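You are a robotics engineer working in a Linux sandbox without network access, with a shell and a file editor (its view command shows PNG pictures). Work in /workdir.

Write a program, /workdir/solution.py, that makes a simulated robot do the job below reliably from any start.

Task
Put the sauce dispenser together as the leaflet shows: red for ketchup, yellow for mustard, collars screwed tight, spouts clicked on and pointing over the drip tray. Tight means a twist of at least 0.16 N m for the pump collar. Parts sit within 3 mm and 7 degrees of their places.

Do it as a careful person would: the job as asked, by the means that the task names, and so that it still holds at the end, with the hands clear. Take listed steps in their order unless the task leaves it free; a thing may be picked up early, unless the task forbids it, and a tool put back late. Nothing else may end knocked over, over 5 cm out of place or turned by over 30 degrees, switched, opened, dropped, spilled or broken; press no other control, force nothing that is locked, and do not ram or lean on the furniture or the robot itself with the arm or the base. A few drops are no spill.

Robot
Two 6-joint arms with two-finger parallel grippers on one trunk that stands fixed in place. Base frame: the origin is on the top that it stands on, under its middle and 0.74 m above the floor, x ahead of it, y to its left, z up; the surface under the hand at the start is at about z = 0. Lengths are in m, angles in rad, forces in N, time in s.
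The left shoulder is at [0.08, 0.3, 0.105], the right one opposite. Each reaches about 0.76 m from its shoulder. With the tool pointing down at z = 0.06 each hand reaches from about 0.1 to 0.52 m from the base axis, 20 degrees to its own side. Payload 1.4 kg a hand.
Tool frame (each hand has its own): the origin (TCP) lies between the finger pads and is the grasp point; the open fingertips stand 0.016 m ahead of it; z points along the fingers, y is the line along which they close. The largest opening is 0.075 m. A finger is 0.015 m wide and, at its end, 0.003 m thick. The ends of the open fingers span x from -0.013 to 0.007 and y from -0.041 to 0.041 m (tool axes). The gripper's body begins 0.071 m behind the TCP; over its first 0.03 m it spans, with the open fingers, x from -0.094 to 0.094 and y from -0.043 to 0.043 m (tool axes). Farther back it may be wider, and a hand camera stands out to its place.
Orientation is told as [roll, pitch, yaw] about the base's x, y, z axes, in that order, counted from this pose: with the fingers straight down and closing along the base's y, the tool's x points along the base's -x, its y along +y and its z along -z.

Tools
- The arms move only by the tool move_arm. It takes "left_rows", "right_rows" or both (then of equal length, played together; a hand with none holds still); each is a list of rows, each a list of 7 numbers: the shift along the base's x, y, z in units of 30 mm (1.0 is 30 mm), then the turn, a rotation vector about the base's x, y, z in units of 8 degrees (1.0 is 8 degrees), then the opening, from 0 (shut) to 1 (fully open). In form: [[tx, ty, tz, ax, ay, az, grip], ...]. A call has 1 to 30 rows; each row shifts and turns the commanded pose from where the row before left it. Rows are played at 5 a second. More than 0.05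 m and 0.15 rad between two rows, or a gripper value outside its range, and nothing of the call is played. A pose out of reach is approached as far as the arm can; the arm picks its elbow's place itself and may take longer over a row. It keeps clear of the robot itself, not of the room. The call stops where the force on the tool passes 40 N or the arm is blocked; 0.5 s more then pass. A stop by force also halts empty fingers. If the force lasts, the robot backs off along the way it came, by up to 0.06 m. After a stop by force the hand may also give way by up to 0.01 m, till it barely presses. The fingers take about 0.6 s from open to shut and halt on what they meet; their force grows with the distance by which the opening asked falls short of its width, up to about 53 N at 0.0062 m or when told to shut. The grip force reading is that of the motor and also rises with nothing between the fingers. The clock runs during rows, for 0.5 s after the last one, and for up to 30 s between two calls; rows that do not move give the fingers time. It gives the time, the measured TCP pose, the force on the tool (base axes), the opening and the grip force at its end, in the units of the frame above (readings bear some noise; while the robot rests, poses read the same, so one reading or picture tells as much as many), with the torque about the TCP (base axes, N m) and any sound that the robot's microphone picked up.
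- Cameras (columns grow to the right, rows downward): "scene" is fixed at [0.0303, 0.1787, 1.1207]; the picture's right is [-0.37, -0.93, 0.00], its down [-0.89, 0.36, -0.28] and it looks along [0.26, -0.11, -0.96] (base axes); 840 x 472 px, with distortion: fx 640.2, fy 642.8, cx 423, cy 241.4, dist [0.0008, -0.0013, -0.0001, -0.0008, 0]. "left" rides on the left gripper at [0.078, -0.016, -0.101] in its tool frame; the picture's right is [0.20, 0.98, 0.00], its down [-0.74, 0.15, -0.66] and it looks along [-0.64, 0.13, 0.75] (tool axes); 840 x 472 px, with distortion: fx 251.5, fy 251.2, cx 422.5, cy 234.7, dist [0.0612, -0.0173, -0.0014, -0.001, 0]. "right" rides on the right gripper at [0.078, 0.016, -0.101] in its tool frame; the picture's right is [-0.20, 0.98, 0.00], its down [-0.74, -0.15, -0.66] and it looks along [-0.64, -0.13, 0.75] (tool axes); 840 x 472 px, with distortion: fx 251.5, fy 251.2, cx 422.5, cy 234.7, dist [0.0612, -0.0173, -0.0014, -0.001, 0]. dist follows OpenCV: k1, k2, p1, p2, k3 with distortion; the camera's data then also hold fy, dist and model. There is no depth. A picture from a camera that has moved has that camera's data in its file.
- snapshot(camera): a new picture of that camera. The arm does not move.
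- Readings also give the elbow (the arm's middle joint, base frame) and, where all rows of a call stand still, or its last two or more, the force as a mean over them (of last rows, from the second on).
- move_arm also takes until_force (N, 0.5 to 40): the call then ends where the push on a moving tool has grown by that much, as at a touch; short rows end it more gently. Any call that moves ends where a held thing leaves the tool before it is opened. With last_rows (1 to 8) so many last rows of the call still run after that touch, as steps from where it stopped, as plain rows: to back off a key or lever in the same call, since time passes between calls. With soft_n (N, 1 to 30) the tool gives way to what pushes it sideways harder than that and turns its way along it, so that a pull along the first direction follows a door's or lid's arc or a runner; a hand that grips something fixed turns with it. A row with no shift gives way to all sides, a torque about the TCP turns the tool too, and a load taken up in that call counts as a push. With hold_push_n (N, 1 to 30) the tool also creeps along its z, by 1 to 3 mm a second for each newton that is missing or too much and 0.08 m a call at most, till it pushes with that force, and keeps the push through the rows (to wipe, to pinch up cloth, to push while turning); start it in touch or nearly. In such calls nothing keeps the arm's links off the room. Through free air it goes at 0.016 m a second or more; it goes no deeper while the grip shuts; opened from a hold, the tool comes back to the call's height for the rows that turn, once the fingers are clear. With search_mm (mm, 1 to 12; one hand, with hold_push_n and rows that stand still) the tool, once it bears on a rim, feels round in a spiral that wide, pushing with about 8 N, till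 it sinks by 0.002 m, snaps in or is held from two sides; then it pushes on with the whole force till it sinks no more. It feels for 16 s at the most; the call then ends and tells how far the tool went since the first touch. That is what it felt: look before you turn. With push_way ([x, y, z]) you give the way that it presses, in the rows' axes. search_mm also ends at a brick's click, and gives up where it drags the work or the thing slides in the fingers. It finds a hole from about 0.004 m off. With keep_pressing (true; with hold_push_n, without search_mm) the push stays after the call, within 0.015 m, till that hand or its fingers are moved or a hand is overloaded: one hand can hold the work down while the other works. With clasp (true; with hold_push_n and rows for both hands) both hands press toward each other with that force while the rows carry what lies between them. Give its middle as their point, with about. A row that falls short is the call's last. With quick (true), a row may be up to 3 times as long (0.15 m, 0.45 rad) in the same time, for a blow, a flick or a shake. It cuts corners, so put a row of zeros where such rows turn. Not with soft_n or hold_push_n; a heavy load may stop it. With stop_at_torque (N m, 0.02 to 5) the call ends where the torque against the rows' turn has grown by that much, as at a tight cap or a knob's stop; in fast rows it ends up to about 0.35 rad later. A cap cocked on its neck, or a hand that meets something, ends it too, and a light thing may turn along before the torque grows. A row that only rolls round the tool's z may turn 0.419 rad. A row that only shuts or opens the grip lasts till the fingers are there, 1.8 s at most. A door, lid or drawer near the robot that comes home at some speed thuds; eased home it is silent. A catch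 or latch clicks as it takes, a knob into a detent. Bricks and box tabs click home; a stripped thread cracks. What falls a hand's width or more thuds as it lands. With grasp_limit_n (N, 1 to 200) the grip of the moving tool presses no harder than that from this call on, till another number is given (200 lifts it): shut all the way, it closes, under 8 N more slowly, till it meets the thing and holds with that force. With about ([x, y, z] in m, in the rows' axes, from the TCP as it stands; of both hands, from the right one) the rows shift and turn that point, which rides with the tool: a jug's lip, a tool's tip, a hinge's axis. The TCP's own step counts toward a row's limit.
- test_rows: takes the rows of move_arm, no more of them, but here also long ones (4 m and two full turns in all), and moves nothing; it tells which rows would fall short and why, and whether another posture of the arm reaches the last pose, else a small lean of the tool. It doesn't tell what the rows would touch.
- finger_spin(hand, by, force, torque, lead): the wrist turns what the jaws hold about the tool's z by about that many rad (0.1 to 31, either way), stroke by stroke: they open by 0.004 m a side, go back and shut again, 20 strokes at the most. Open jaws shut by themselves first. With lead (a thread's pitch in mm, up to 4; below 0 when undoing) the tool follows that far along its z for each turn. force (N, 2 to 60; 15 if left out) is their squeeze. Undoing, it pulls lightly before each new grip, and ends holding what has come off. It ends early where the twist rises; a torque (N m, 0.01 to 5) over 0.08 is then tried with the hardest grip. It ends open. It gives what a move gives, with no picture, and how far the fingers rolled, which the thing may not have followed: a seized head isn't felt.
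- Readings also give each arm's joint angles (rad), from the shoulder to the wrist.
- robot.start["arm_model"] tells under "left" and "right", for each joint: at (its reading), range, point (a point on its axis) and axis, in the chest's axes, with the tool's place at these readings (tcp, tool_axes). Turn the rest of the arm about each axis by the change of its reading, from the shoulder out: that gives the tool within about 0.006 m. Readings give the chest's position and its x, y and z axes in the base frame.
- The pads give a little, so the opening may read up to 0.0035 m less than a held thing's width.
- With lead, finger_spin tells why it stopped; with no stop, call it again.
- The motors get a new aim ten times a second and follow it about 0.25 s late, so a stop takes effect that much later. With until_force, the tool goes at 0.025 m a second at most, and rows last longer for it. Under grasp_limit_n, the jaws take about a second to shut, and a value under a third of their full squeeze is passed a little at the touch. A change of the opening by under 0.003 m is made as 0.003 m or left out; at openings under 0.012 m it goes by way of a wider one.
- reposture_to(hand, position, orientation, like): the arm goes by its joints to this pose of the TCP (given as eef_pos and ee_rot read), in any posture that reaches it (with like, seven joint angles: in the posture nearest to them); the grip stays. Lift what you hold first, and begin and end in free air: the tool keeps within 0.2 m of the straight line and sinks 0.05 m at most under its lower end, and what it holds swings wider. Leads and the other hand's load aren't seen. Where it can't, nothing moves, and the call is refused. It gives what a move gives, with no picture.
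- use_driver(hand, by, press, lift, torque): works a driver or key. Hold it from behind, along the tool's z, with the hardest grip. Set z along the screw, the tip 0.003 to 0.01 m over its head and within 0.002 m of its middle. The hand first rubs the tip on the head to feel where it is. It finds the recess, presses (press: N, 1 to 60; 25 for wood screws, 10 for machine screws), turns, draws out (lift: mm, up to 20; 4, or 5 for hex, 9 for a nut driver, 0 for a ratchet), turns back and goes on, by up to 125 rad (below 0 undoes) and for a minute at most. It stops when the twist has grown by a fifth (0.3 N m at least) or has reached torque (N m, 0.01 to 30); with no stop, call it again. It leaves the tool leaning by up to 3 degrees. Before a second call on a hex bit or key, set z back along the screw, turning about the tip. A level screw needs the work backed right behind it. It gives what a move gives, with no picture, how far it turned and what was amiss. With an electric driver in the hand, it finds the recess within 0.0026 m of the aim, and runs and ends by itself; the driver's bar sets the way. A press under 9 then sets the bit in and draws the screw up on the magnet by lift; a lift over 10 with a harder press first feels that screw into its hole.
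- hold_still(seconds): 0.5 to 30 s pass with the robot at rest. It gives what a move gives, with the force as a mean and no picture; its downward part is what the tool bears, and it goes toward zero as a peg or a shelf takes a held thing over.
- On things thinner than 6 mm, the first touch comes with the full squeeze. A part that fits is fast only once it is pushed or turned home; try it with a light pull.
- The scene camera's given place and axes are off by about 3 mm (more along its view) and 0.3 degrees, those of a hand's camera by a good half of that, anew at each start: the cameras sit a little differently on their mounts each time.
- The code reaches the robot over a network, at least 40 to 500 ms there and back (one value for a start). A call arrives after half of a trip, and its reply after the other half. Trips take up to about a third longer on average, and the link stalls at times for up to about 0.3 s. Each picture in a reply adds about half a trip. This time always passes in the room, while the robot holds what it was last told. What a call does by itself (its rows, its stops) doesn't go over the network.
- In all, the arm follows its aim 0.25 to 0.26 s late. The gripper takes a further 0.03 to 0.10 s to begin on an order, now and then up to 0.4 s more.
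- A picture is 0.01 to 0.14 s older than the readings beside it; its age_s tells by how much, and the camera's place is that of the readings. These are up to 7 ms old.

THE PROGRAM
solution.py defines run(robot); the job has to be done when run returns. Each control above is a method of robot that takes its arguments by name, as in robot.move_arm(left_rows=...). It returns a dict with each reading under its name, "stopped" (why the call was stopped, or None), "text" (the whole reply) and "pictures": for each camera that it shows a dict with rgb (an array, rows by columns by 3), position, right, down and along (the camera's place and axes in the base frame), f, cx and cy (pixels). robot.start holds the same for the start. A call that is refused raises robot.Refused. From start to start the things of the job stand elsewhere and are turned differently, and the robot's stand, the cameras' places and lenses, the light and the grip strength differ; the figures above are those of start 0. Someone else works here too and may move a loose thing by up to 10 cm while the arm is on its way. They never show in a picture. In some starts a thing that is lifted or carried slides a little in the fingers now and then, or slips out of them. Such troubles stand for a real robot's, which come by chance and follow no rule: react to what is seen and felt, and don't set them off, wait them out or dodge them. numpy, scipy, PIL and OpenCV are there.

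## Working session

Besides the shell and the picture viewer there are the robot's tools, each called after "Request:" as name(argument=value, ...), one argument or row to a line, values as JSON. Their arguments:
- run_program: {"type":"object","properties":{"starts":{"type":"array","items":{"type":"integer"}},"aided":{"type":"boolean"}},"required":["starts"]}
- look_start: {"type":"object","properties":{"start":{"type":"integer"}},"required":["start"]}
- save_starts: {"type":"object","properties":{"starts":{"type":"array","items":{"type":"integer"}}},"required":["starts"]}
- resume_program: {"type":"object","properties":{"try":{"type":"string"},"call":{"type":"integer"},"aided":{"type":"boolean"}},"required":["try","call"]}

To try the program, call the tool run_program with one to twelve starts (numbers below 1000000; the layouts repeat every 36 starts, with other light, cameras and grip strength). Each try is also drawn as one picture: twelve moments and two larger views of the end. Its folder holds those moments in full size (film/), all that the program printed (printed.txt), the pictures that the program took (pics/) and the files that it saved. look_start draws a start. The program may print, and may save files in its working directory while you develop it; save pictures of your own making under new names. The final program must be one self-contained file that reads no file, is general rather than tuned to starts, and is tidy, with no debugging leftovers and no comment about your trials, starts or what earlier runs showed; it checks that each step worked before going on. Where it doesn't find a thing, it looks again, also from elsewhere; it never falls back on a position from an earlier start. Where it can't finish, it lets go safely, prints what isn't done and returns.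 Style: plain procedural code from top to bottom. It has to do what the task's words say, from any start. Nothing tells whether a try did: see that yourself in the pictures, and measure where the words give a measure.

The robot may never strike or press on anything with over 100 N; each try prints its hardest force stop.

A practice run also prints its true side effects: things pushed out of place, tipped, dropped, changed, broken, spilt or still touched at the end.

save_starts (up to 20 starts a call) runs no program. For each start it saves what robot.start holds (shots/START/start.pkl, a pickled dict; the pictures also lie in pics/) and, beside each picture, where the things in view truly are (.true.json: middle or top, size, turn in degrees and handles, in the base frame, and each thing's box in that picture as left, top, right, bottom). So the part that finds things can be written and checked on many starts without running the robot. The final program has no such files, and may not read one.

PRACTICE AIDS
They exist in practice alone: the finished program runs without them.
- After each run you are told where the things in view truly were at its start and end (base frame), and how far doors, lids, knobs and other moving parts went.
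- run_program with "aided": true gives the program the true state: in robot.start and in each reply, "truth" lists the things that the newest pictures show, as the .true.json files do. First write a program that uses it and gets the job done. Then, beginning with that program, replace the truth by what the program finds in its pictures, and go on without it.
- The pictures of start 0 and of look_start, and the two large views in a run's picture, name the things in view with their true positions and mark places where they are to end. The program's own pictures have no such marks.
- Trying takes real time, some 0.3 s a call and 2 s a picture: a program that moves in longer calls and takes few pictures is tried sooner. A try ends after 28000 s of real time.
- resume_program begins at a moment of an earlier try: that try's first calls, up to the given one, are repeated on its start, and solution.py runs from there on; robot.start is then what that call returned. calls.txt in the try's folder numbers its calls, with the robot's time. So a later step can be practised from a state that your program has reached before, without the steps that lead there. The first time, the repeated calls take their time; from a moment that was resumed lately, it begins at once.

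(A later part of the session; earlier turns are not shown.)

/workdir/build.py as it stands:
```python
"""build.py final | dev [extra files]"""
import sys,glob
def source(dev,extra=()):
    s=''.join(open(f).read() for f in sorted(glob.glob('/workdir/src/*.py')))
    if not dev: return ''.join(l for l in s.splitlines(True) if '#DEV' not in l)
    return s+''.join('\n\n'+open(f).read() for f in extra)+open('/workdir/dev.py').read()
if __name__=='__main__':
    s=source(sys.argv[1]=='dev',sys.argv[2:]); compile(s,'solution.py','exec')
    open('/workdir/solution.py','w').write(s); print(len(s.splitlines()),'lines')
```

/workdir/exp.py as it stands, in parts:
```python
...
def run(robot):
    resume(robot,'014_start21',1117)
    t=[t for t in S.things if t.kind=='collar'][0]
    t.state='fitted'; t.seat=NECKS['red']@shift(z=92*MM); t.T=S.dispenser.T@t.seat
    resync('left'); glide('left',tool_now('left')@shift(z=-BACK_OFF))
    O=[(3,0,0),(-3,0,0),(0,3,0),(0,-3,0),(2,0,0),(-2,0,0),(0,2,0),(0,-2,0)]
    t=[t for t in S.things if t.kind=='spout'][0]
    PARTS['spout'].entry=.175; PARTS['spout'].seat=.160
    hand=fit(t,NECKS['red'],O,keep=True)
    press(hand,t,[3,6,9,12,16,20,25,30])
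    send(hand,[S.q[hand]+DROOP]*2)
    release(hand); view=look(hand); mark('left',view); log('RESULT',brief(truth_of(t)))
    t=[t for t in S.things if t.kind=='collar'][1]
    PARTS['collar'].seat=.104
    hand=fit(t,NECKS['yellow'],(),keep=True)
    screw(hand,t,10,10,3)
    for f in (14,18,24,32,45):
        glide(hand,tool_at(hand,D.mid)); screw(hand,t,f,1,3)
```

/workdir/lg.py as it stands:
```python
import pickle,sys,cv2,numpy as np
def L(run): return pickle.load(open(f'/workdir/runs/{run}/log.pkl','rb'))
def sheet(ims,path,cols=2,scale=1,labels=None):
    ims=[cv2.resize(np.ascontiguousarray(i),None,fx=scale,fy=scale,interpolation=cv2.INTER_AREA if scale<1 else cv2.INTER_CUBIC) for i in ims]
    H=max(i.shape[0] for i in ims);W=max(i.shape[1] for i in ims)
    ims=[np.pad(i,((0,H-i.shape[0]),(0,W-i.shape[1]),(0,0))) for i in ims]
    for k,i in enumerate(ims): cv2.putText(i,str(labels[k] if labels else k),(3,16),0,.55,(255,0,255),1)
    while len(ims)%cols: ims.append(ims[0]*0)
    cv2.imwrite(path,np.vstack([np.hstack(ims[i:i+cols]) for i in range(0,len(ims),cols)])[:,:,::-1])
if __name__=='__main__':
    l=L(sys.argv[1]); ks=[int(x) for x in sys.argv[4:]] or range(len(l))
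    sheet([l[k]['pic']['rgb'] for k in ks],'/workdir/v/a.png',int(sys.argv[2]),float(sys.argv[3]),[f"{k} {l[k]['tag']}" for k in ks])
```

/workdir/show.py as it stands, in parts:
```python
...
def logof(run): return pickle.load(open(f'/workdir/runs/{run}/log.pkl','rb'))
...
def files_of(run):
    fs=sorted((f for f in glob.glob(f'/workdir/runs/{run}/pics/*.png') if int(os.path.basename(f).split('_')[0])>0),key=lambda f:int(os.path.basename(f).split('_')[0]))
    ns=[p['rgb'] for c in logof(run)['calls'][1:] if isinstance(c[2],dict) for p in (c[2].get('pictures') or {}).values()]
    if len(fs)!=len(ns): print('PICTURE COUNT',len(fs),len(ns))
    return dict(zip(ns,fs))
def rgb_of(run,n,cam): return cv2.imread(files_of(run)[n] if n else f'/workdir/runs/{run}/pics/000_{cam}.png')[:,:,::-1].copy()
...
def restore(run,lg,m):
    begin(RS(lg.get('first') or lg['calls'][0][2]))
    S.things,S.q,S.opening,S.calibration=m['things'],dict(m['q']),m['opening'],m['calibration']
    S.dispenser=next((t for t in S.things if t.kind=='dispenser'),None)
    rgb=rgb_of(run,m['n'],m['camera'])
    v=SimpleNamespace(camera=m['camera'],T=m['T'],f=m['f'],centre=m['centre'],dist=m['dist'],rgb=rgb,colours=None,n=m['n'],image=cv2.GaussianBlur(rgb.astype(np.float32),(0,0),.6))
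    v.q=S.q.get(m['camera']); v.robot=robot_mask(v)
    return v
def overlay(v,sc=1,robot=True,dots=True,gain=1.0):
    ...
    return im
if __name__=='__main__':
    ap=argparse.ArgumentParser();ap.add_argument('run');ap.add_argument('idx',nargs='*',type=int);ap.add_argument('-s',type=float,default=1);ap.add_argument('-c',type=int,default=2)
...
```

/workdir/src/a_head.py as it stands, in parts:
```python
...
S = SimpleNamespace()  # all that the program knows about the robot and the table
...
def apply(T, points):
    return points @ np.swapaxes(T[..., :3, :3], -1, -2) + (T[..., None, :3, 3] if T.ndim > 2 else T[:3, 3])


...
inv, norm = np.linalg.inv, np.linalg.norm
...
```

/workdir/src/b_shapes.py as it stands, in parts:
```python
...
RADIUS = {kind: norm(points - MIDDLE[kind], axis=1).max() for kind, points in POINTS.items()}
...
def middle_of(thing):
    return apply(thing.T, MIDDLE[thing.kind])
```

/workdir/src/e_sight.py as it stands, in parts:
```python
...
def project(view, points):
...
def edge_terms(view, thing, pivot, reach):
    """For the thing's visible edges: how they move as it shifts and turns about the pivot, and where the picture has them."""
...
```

```bash
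cd /workdir && cut -c1-330 runs/015_start21/dbg.txt
```

```text
[1120 1336s] PLAN spout left 1.52 tilt 24.167655075676194 [-0.568  0.103  1.509  1.199  0.209  0.517]
[1123 1340s]   see pre spout 0.54 [-2.903 -2.185 -0.877] truth err [-0.884 -2.949 -0.873]
[1125 1343s]   arrived [ 1.094 -1.828 -0.478]
[1126 1343s]   see at spout 0.72 [0.419 0.097 0.98 ] truth err [-1.656 -2.814  0.218]
[1127 1344s]   settle True [ 0.724 -0.589  0.305]
[1128 1345s]   closed 0.0331 49.2
[1130 1347s]    held 0.74 [ 0.812  0.088 -0.678] 0.3 te [-2.169 -1.773  0.93 ] tilt 1
[1132 1351s]    disp 0.72 te [ 0.638  2.013 -1.692] held 0.72 [ 1.289 -0.057 -0.95 ] 0.8 te [0.698 1.209 0.725] tilt 0 [-2.458 -1.839 13.483]
[1140 1357s]    3 disp 0.72 te [ 0.333  2.291 -1.487] held 0.73 [ 1.205  0.122 -0.962] 0.7 te [0.181 1.564 0.726] tilt 0
[1145 1361s]   OFFSET (3, 0, 0) from [ 2.144 -0.029  3.463] to [ 2.973 -0.782  1.468] [0.6, 0.6, 0.6, 0.8] disp 0.71 te [-0.457  1.13  -2.469] held 0.69 [ 1.337  0.053 -1.057] 0.9 te [-0.467 -0.545  0.11 ] tilt 1
[1150 1365s]    1 disp 0.73 te [-0.133  1.733 -1.407] held 0.70 [ 1.357  0.071 -1.069] 0.9 te [-0.239  0.162  0.903] tilt 0
[1153 1368s]   OFFSET (-3, 0, 0) from [-3.714  0.857  3.351] to [-1.481 -0.533 -8.026] [-2.4, -8.3] disp 0.70 te [-0.489  1.797 -1.408] held 0.72 [ 1.403  0.124 -1.047] 1.0 te [0.284 0.505 0.515] tilt 2
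[1164 1376s]    4 disp 0.70 te [-0.18   1.854 -1.481] held 0.69 [ 1.334  0.072 -1.046] 0.9 te [-0.095  0.539  1.031] tilt 1
[1169 1380s]   OFFSET (0, 3, 0) from [-0.481  3.427  2.652] to [0.264 2.955 1.138] [0.9, 0.9, 0.9, 0.8] disp 0.72 te [-0.594  1.779 -1.99 ] held 0.71 [ 1.376  0.091 -1.071] 0.9 te [-0.385  0.524  0.322] tilt 1
[1174 1384s]    1 disp 0.72 te [-0.506  1.97  -1.427] held 0.72 [ 1.294  0.08  -1.018] 0.8 te [-0.439  0.18   0.955] tilt 0
[1179 1389s]   OFFSET (0, -3, 0) from [-0.724 -2.532  4.568] to [ 0.11  -3.141  1.022] [0.9, 0.8, 0.8, 0.6] disp 0.71 te [-0.55   2.15  -1.717] held 0.70 [ 1.425  0.004 -1.117] 1.0 te [-0.317  0.313  0.622] tilt 0
[1184 1393s]    1 disp 0.72 te [ 0.093  1.936 -1.617] held 0.70 [ 1.356 -0.053 -1.042] 0.9 te [0.11  0.938 0.652] tilt 1
[1189 1397s]   OFFSET (2, 0, 0) from [0.654 0.505 5.645] to [ 1.869 -0.086  1.226] [1.1, 1.0, 1.0, 0.8] disp 0.69 te [-0.479  1.621 -2.101] held 0.76 [ 1.242  0.094 -0.997] 0.8 te [0.326 0.567 0.165] tilt 1
[1194 1401s]    1 disp 0.72 te [-0.375  1.628 -1.471] held 0.71 [ 1.268  0.094 -1.021] 0.8 te [-0.203  0.726  0.351] tilt 0
[1197 1404s]   OFFSET (-2, 0, 0) from [-2.694  0.745  2.93 ] to [-0.482 -0.557 -8.257] [-2.5, -8.0] disp 0.68 te [-0.636  1.834 -1.359] held 0.72 [ 1.437  0.121 -1.111] 1.0 te [0.188 0.108 0.444] tilt 2
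[1202 1408s]    1 disp 0.72 te [ 0.024  2.11  -1.282] held 0.68 [ 1.421  0.03  -1.085] 1.0 te [0.335 0.445 0.848] tilt 1
[1207 1412s]   OFFSET (0, 2, 0) from [-1.159  2.498  5.481] to [0.292 1.564 1.294] [0.7, 0.5, 0.5, 0.6] disp 0.73 te [-0.255  1.823 -2.132] held 0.71 [ 1.418  0.063 -1.12 ] 1.0 te [ 0.078 -0.256  0.306] tilt 1
[1214 1418s]    2 disp 0.71 te [-0.474  1.35  -1.098] held 0.71 [ 1.366  0.074 -1.082] 0.9 te [-0.334  0.2    1.397] tilt 0
[1219 1422s]   OFFSET (0, -2, 0) from [-0.67  -1.334  3.498] to [ 0.432 -1.844  0.919] [0.6, 0.5, 0.5, 0.4] disp 0.69 te [-0.664  1.813 -1.687] held 0.71 [ 1.333  0.055 -1.02 ] 0.9 te [-0.053 -0.328  0.583] tilt 1
[1224 1426s]    1 disp 0.73 te [-0.677  1.797 -1.855] held 0.69 [ 1.421  0.118 -1.12 ] 1.0 te [-0.113  0.729  0.148] tilt 0
[1228 1430s]   OFFSET (0, 0, 0) from [-1.167  0.937  6.27 ] to [ 1.124 -0.57  -7.322] [2.3, -2.6, -7.2] disp 0.69 te [ 0.143  2.216 -1.603] held 0.70 [ 1.48   0.075 -1.107] 1.1 te [0.621 1.114 0.093] tilt 2
[1229 1431s]     lower [-1.984  0.751 -9.288] [1.2, -0.2, 3.0]
[1229 1431s]   BLOCKED
[1230 1431s]    disp 0.69 te [ 0.013  2.125 -1.287] held 0.71 [ 1.488  0.119 -1.138] 1.1 te [0.596 1.098 0.533] tilt 2
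[1230 1431s] LOWERED ('pump spout', [0.314, 0.129, 0.179], -92.0, 2, [0.162, 0.195])
[1232 1433s] PRESS 3 [3.9, -2.1, 5.8] -0.3 ('pump spout', [0.314, 0.13, 0.178], -92.0, 2, [0.162, 0.195]) [[0.095, 0.175], [0.095, 0.175]] disp 0.71 te [-0.448  1.854 -1.345] held 0.70 [ 1.391  0.076 -1.073] 0.9 te [-0.185  0.108  1.043] tilt 2
[1234 1434s] PRESS 6 [2.0, -1.2, 9.5] -0.5 ('pump spout', [0.314, 0.13, 0.178], -92.0, 2, [0.161, 0.195]) [[0.095, 0.175], [0.095, 0.175]] disp 0.68 te [-1.195  2.079 -1.789] held 0.73 [ 1.302  0.048 -1.012] 0.9 te [-0.824  0.386  0.204] tilt 2
[1236 1435s] PRESS 9 [1.9, -1.2, 11.0] -0.9 ('pump spout', [0.313, 0.13, 0.177], -92.0, 3, [0.159, 0.195]) [[0.095, 0.175], [0.095, 0.175]] disp 0.68 te [-1.258  2.731 -2.056] held 0.70 [ 1.369  0.053 -1.073] 1.0 te [0.013 1.055 0.054] tilt 3
[1238 1437s] PRESS 12 [1.1, -1.6, 12.2] -0.7 ('pump spout', [0.313, 0.13, 0.176], -92.0, 4, [0.157, 0.195]) [[0.095, 0.175], [0.095, 0.175]] disp 0.69 te [-1.788  2.375 -2.521] held 0.73 [ 1.343  0.028 -1.074] 0.9 te [-0.493  0.626  0.006] tilt 4
[1239 1437s]   NOTE move_arm None heard: snap
[1240 1438s] PRESS 16 [2.0, -1.4, 17.7] -1.0 ('pump spout', [0.312, 0.13, 0.176], -92.0, 5, [0.156, 0.195]) [[0.095, 0.175], [0.095, 0.175]] disp 0.67 te [-2.751  3.356 -3.07 ] held 0.71 [ 1.476  0.058 -1.159] 1.2 te [-1.009  1.668 -1.029] tilt 5
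[1242 1439s] PRESS 20 [1.5, -1.3, 19.4] -2.3 ('pump spout', [0.312, 0.131, 0.175], -92.0, 5, [0.155, 0.195]) [[0.095, 0.176], [0.095, 0.175]] disp 0.53 te [-5.691  4.037 -3.722] held 0.70 [ 1.502  0.055 -1.167] 1.5 te [-3.506  2.151 -2.269] tilt 5
[1244 1441s] PRESS 20 [1.6, -0.6, 21.6] -0.4 ('pump spout', [0.312, 0.131, 0.175], -92.0, 6, [0.155, 0.196]) [[0.095, 0.176], [0.095, 0.175]] disp 0.70 te [-6.558  5.267 -5.762] held 0.72 [ 1.376  0.032 -1.107] 1.4 te [-3.982  2.214 -2.953] tilt 6
[1246 1442s] PRESS 25 [1.6, -1.4, 27.5] -4.0 ('pump spout', [0.312, 0.131, 0.175], -92.0, 6, [0.155, 0.195]) [[0.094, 0.176], [0.095, 0.175]] disp 0.52 te [-7.319  4.878 -7.553] held 0.72 [ 1.762  0.052 -1.479] 2.4 te [-4.101  2.412 -6.234] tilt 6
[1248 1443s] PRESS 25 [1.3, -1.1, 29.0] -0.2 ('pump spout', [0.312, 0.131, 0.175], -92.0, 6, [0.155, 0.195]) [[0.094, 0.176], [0.095, 0.175]] disp 0.57 te [-8.266  6.448 -9.399] held 0.71 [ 1.652  0.078 -1.436] 2.6 te [-3.516  2.656 -6.453] tilt 6
[1250 1445s] PRESS 30 [0.5, 0.1, 34.2] -0.6 ('pump spout', [0.312, 0.131, 0.175], -92.0, 6, [0.155, 0.195]) [[0.094, 0.176], [0.095, 0.175]] disp 0.68 te [ -8.173   7.776 -10.477] held 0.67 [ 1.758  0.046 -1.57 ] 3.1 te [-3.439  3.376 -6.691] tilt 6
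[1254 1450s] RESULT ('pump spout', [0.315, 0.128, 0.178], -91.0, 0, [0.163, 0.193])
[1254 1450s] PLAN collar right 1.08 tilt 24.145941491814742 [ 0.843  0.298  1.45   0.901  0.01  -0.118]
[1259 1459s]   see pre collar 0.69 [0.029 0.6   0.095] truth err [0.27  0.533 0.095]
[1260 1461s]   arrived [ 1.722  1.341 -1.397]
[1261 1461s]   see at collar 0.72 [-0.503 -0.069  0.537] truth err [-0.218  0.494  0.633]
[1264 1464s]   settle True [0.361 0.101 0.929]
[1265 1466s]   closed 0.0487 49.4
[1267 1467s]    held 0.76 [ 0.059  0.074 -0.141] 0.2 te [-0.198  0.62   0.227] tilt 0
[1269 1471s]    disp 0.35 te [-6.365  5.754 -6.989] held 0.74 [-0.062  0.143 -0.273] -0.2 te [ 0.928 -0.151  1.854] tilt 2 [ 3.247 -1.157 48.528]
[1283 1482s]    6 disp 0.38 te [-3.231  2.517 -5.943] held 0.71 [ 0.102 -0.281  0.934] 0.9 te [ 0.712  0.759 -0.262] tilt 3
[1288 1486s]   OFFSET (0, 0, 0) from [-0.689  0.274  7.259] to [-1.812  1.582  6.298] [6.6, 6.5, 6.5, 6.2] disp 0.41 te [-1.762  1.857 -6.356] held 0.73 [ 0.004 -0.284  0.847] 0.7 te [-0.505  0.883 -1.091] tilt 3
[1289 1488s]     lower [ 4.778 -0.761  6.935] [-0.1, 0.0, 3.1]
[1289 1488s]   BLOCKED
[1290 1488s]    disp 0.45 te [-1.737  1.951 -5.762] held 0.69 [ 0.301 -0.256  0.957] 1.2 te [-0.39   1.726 -0.732] tilt 5
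[1290 1488s] LOWERED ('pump collar', [0.347, 0.008, 0.16], 102.0, 5, [0.137, 0.184])
[1290 1488s] mid joints [ 0.858  0.257  1.325  1.005 -0.053 -0.131]
[1290 1488s] range -59.99999999999999 70.0
[1297 1505s] STROKE 0 grip 7.6 yaw 107.0 -38.0 turned -145.0 z [0.129, 0.188] tilt 16 lag [-4.446  2.682 -8.144] [ 0.127  1.89  -0.084] ([0.07, 0.02, 0.09], [-2.7, -4.7, 2.4]) disp [0.318, 0.068, 0.052] -91.0
[1302 1514s]   NOTE move_arm stopped in row 6 (right hand): the held thing left the tool; the commanded pose is now the measured one stopped in row 6 (right hand): the held thing left the tool; the commanded pose is now the measured one
[1304 1517s] STROKE 1 grip 7.1 yaw 51.0 43.0 turned -8.0 z [0.121, 0.192] tilt 25 lag [ 0.271  8.734 12.08 ] [  -0.05    -3.025 -103.902] ([0.05, 0.0, -0.02], [-0.2, -0.3, 0.1]) disp [0.318, 0.068, 0.052] -91.0
[1314 1540s] STROKE 2 grip 6.3 yaw 7.0 21.0 turned 14.0 z [0.121, 0.192] tilt 27 lag [1.324 5.439 5.555] [ 2.72  -0.696 -0.673] ([0.05, -0.01, 0.06], [-2.8, -5.9, -3.0]) disp [0.318, 0.068, 0.052] -91.0
[1323 1561s] STROKE 3 grip 0.1 yaw -107.0 -112.0 turned -5.0 z [0.122, 0.192] tilt 25 lag [ 0.533 -2.393  5.844] [ 0.756 -0.706 -0.594] ([0.07, -0.01, 0.02], [-1.8, -4.6, -3.8]) disp [0.318, 0.068, 0.052] -91.0
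[1330 1580s] STROKE 4 grip 15.6 yaw 166.0 -177.0 turned 17.0 z [0.122, 0.192] tilt 26 lag [ 1.205 -1.198  5.475] [ 1.049 -0.632 -0.7  ] ([0.07, 0.01, 0.02], [-2.6, -4.4, -3.5]) disp [0.318, 0.068, 0.052] -91.0
[1338 1600s] STROKE 5 grip 11.6 yaw 107.0 119.0 turned 12.0 z [0.126, 0.185] tilt 16 lag [ 0.777 -0.619  4.674] [ 1.174 -0.302 -0.605] ([0.1, 0.0, 0.06], [-1.3, -5.3, -3.9]) disp [0.318, 0.068, 0.052] -91.0
[1346 1620s] STROKE 6 grip 3.0 yaw 10.0 61.0 turned 51.0 z [0.125, 0.186] tilt 16 lag [1.785 0.766 5.437] [ 1.539 -0.717 -0.623] ([0.08, 0.02, 0.07], [-3.0, -4.5, -3.8]) disp [0.318, 0.068, 0.052] -91.0
[1355 1640s] STROKE 7 grip 14.8 yaw -42.0 -13.0 turned 29.0 z [0.123, 0.187] tilt 20 lag [1.751 0.364 5.21 ] [ 1.668 -0.627 -0.633] ([0.05, -0.02, 0.01], [-2.4, -5.5, -3.7]) disp [0.318, 0.068, 0.052] -91.0
[1364 1658s] STROKE 8 grip 12.0 yaw -178.0 62.0 turned -120.0 z [0.122, 0.191] tilt 29 lag [-1.418  3.894  1.421] [ 1.901  0.564 -0.231] ([0.03, 0.05, 0.06], [-2.4, -5.2, -0.6]) disp [0.318, 0.068, 0.052] -91.0
[1376 1681s] STROKE 9 grip 7.7 yaw 63.0 -49.0 turned -112.0 z [0.128, 0.189] tilt 26 lag [-0.2    0.845 -1.049] [ 1.13   0.907 -0.413] ([0.07, 0.01, 0.04], [-2.6, -5.5, -0.6]) disp [0.318, 0.068, 0.052] -91.0
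[1379 1687s] mid joints [ 0.871  0.272  1.279  1.046 -0.076 -0.139]
[1379 1687s] range -55.0 70.0
[1389 1706s] STROKE 0 grip 0.0 yaw 19.0 -7.0 turned -26.0 z [0.123, 0.189] tilt 25 lag [1.663 0.354 4.987] [ 1.752 -0.435 -0.52 ] ([0.1, 0.02, 0.04], [-2.3, -4.0, -2.9]) disp [0.318, 0.068, 0.052] -91.0
[1392 1712s] mid joints [ 0.881  0.276  1.279  1.027 -0.093 -0.148]
[1392 1712s] range -50.0 70.0
[1401 1730s] STROKE 0 grip 6.4 yaw -93.0 -62.0 turned 31.0 z [0.124, 0.188] tilt 19 lag [2.631 2.549 5.347] [ 2.269 -0.695 -0.362] ([0.04, 0.01, 0.04], [-1.9, -4.0, -3.0]) disp [0.318, 0.068, 0.052] -91.0
[1404 1735s] mid joints [ 0.89   0.284  1.269  1.034 -0.109 -0.157]
[1404 1735s] range -50.0 70.0
[1414 1753s] STROKE 0 grip 0.0 yaw -145.0 -129.0 turned 16.0 z [0.124, 0.189] tilt 34 lag [ 1.754 -0.522  6.066] [ 1.598 -0.539 -0.713] ([0.1, 0.02, 0.05], [-2.4, -4.9, -4.1]) disp [0.318, 0.068, 0.052] -91.0
[1417 1758s] mid joints [ 0.899  0.29   1.265  1.036 -0.125 -0.163]
[1417 1758s] range -50.0 70.0
[1425 1773s] STROKE 0 grip 0.1 yaw 161.0 -156.0 turned 43.0 z [0.123, 0.188] tilt 21 lag [2.85  1.279 5.882] [ 1.577 -0.762 -0.502] ([0.06, 0.01, 0.05], [-2.9, -5.5, -3.3]) disp [0.318, 0.068, 0.052] -91.0
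[1428 1778s] mid joints [ 0.908  0.293  1.267  1.033 -0.143 -0.171]
[1428 1778s] range -45.0 70.0
[1437 1793s] STROKE 0 grip 38.1 yaw 148.0 -179.0 turned 33.0 z [0.126, 0.185] tilt 18 lag [3.367 1.915 5.944] [ 2.004 -0.79  -0.533] ([0.04, 0.02, 0.05], [-3.0, -6.1, -3.7]) disp [0.318, 0.068, 0.052] -91.0
[1439 1794s] cpu 12
```

```bash
cd /workdir && python show.py 013_start21 | tr ' ' '\n' | grep -v hover | tr '\n' ' '; python - <<'E'
from show import *
def crop(run,n,kind,size=520,gain=1.3,dots=True,k=1.1):
    lg=logof(run); m=[m for m in lg['views'] if m['n']==n][-1]; v=restore(run,lg,m)
    t=min((t for t in S.things if t.kind==kind),key=lambda t:norm(middle_of(t)-v.T[:3,3]))
    p=middle_of(t); d=(p-v.T[:3,3])@v.T[:3,2]; u=project(v,p); sc=size/2/(RADIUS[kind]/d*250*k)
    im=cv2.warpAffine(np.clip(v.rgb*gain,0,255).astype(np.uint8),np.array([[sc,0,size/2-sc*u[0]],[0,sc,size/2-sc*u[1]]]),(size,size),flags=cv2.INTER_CUBIC)
    for t in S.things if dots else []:
        e=edge_terms(v,t,t.T[:3,3],2)
        for w in e.pixels if e else []: cv2.circle(im,tuple(np.round((w-u)*sc+size/2).astype(int)),1,(0,255,0),-1)
    return im
sheet([crop('013_start21',n,'plunger',k=1.3) for n in (627,634,653,656,661,663)]+[crop('014_start21',841,'collar',gain=2,k=1.3),crop('014_start21',847,'collar',gain=2,k=1.5),crop('015_start21',1140,'spout',k=1.3)],'v/a.png',3)
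E
```

```text
440:pre 442:at 446:lifted 448:high 456:down 458:lowered 461:left 464:pre 466:at 470:lifted 472:high 483:down 485:searched 498:down 500:searched 517:down 519:searched 540:down 542:searched 559:down 561:searched 572:down 574:searched 591:down 593:searched 604:down 606:searched 617:down 619:lowered 622:left 625:pre 627:at 634:lifted 636:high 643:down 647:lowered 650:left 653:pre 656:at 661:lifted 663:high 692:down 701:down 722:down 724:searched 750:down 752:searched 761:down 771:down 783:down 793:down 821:down 825:lowered 828:left PICTURE COUNT 144 143
PICTURE COUNT 81 80
PICTURE COUNT 99 98
```

View /workdir/v/a.png

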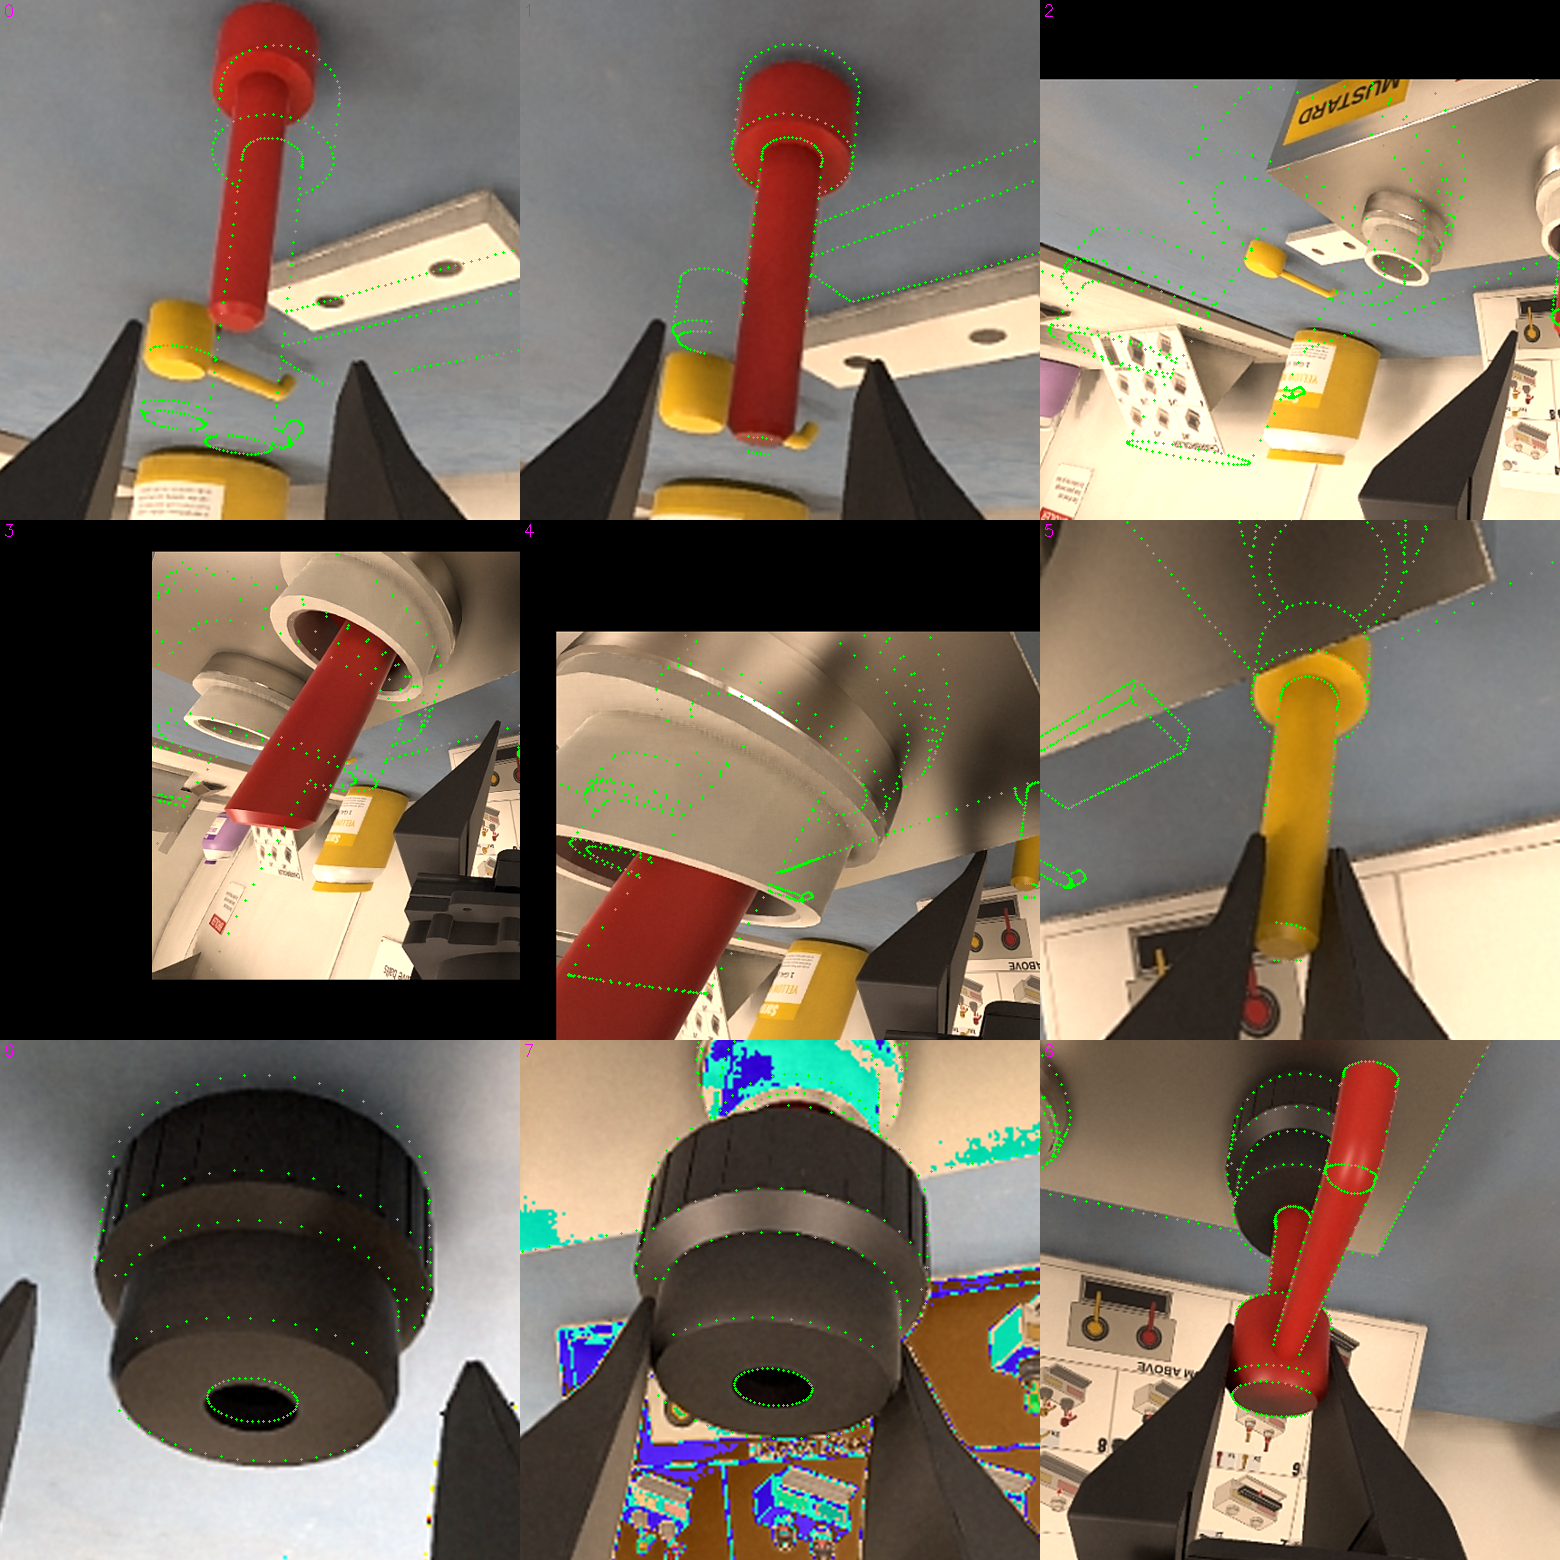

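```bash
cd /workdir && python - <<'E'
s=open('show.py').read()
s=s.replace("if len(fs)!=len(ns): print('PICTURE COUNT',len(fs),len(ns))\n    return dict(zip(ns,fs))","return dict(zip(ns[::-1],fs[::-1]))")
s=s.replace("if __name__=='__main__':",'''def crop(run,n,kind,size=520,gain=1.3,dots=True,k=1.1,v=None,t=None):
    if v is None:
        lg=logof(run); m=[m for m in lg['views'] if m['n']==n][-1]; v=restore(run,lg,m)
    if t is None: t=min((t for t in S.things if t.kind==kind),key=lambda t:norm(middle_of(t)-apply(v.T,np.array([0,0,.13]))))
    p=middle_of(t); d=(p-v.T[:3,3])@v.T[:3,2]; u=project(v,p); sc=size/2/(RADIUS[t.kind]/d*v.f[0]*k)
    im=cv2.warpAffine(np.clip(v.rgb*float(gain),0,255).astype(np.uint8),np.array([[sc,0,size/2-sc*u[0]],[0,sc,size/2-sc*u[1]]]),(size,size),flags=cv2.INTER_CUBIC)
    for t in S.things if dots else []:
        e=edge_terms(v,t,t.T[:3,3],2)
        for w in e.pixels if e else []: cv2.circle(im,tuple(np.round((w-u)*sc+size/2).astype(int)),1,(0,255,0),-1)
    return im
if __name__=='__main__':''')
open('show.py','w').write(s)
from show import *
sheet([crop('013_start21',n,'plunger',k=1.3) for n in (627,634,636,653,656,661)],'v/a.png',3)
E
```

```text
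(no output)
```

View /workdir/v/a.png

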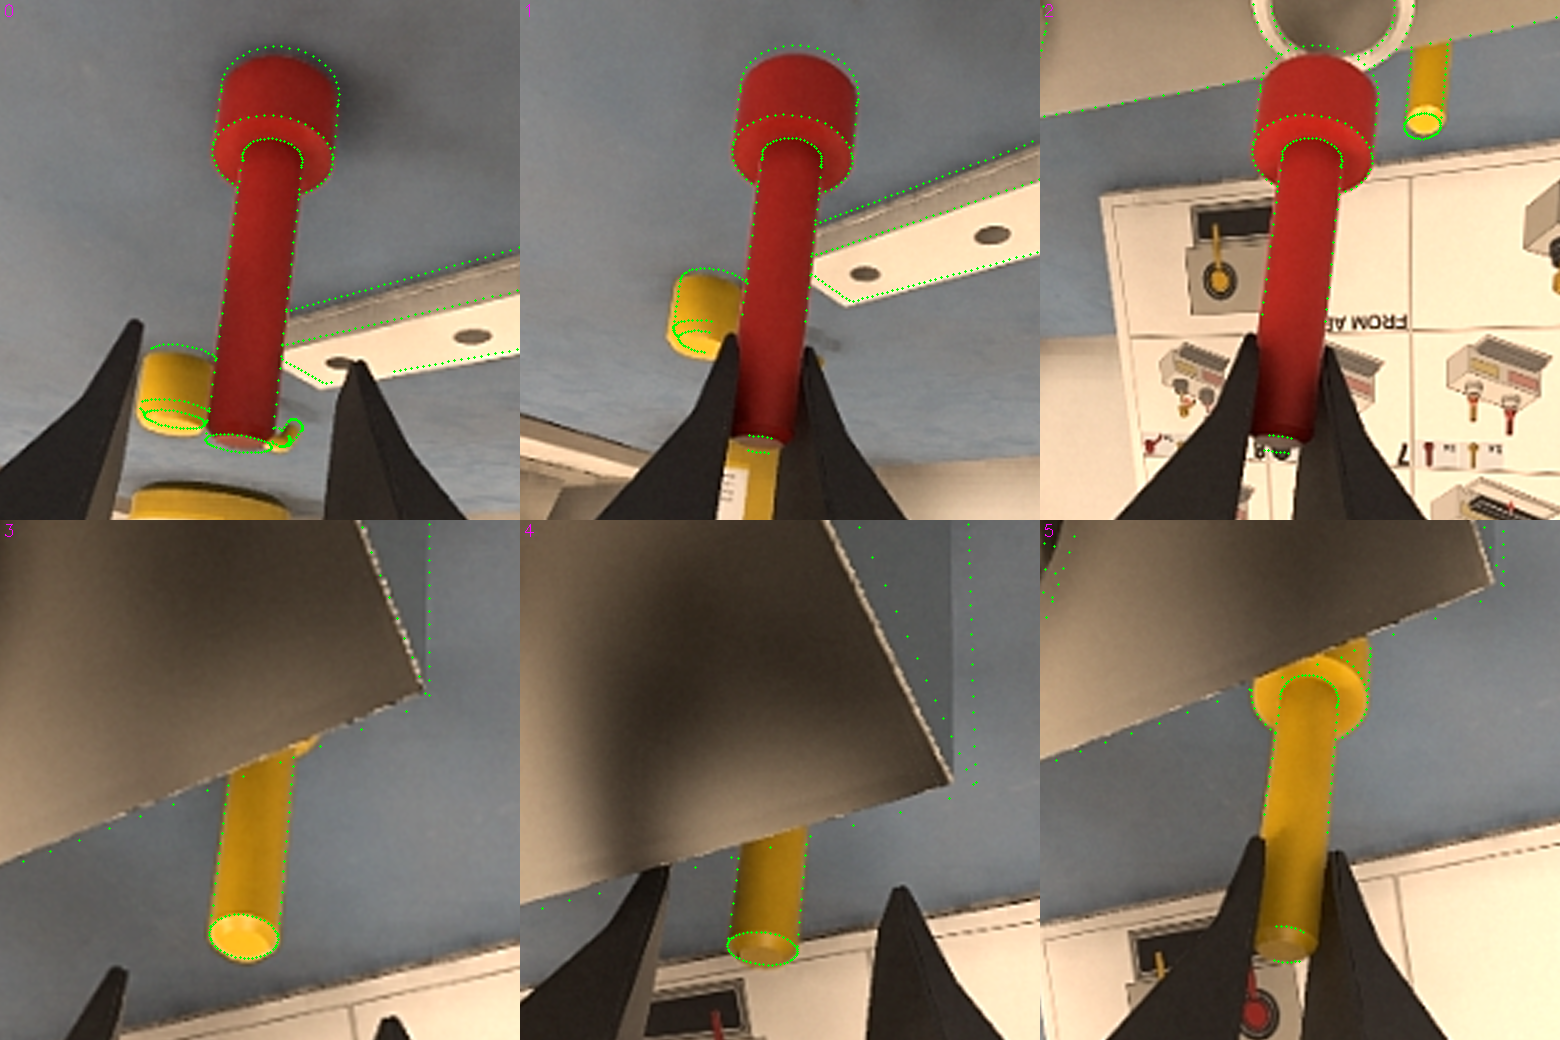

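```bash
cd /workdir && python - <<'E'
from show import *
def z(run,n,box,sc,gain,dots=False):
    lg=logof(run); m=[m for m in lg['views'] if m['n']==n][-1]; v=restore(run,lg,m)
    v.rgb=(255*(v.rgb/255.)**.6).astype(np.uint8)
    im=overlay(v,sc,False,dots,gain); x0,y0,x1,y1=[int(a*sc) for a in box]; return im[y0:y1,x0:x1]
print([ (m['n'],m['tag']) for m in logof('008_start0')['views']][:12])
ims=[z('012_start21',37,(430,0,660,170),3.4,1.2),z('012_start21',30,(350,130,580,300),3.4,1.2),z('009_start4',30,(190,0,650,340),1.7,1.2),z('009_start4',81,(190,0,650,340),1.7,1.2),z('012_start21',30,(100,230,330,400),3.4,1.)]
for run in ('013_start21',):
    ims.append(z(run,448,(60,0,520,340),1.7,1.))
sheet(ims,'v/a.png',2)
E
```

```text
[(5, 'scene'), (5, 'cal'), (7, 'cal'), (9, 'cal'), (11, 'cal'), (13, 'cal'), (15, 'cal'), (18, 'cal'), (20, 'cal'), (22, 'cal'), (24, 'cal'), (26, 'cal')]
```

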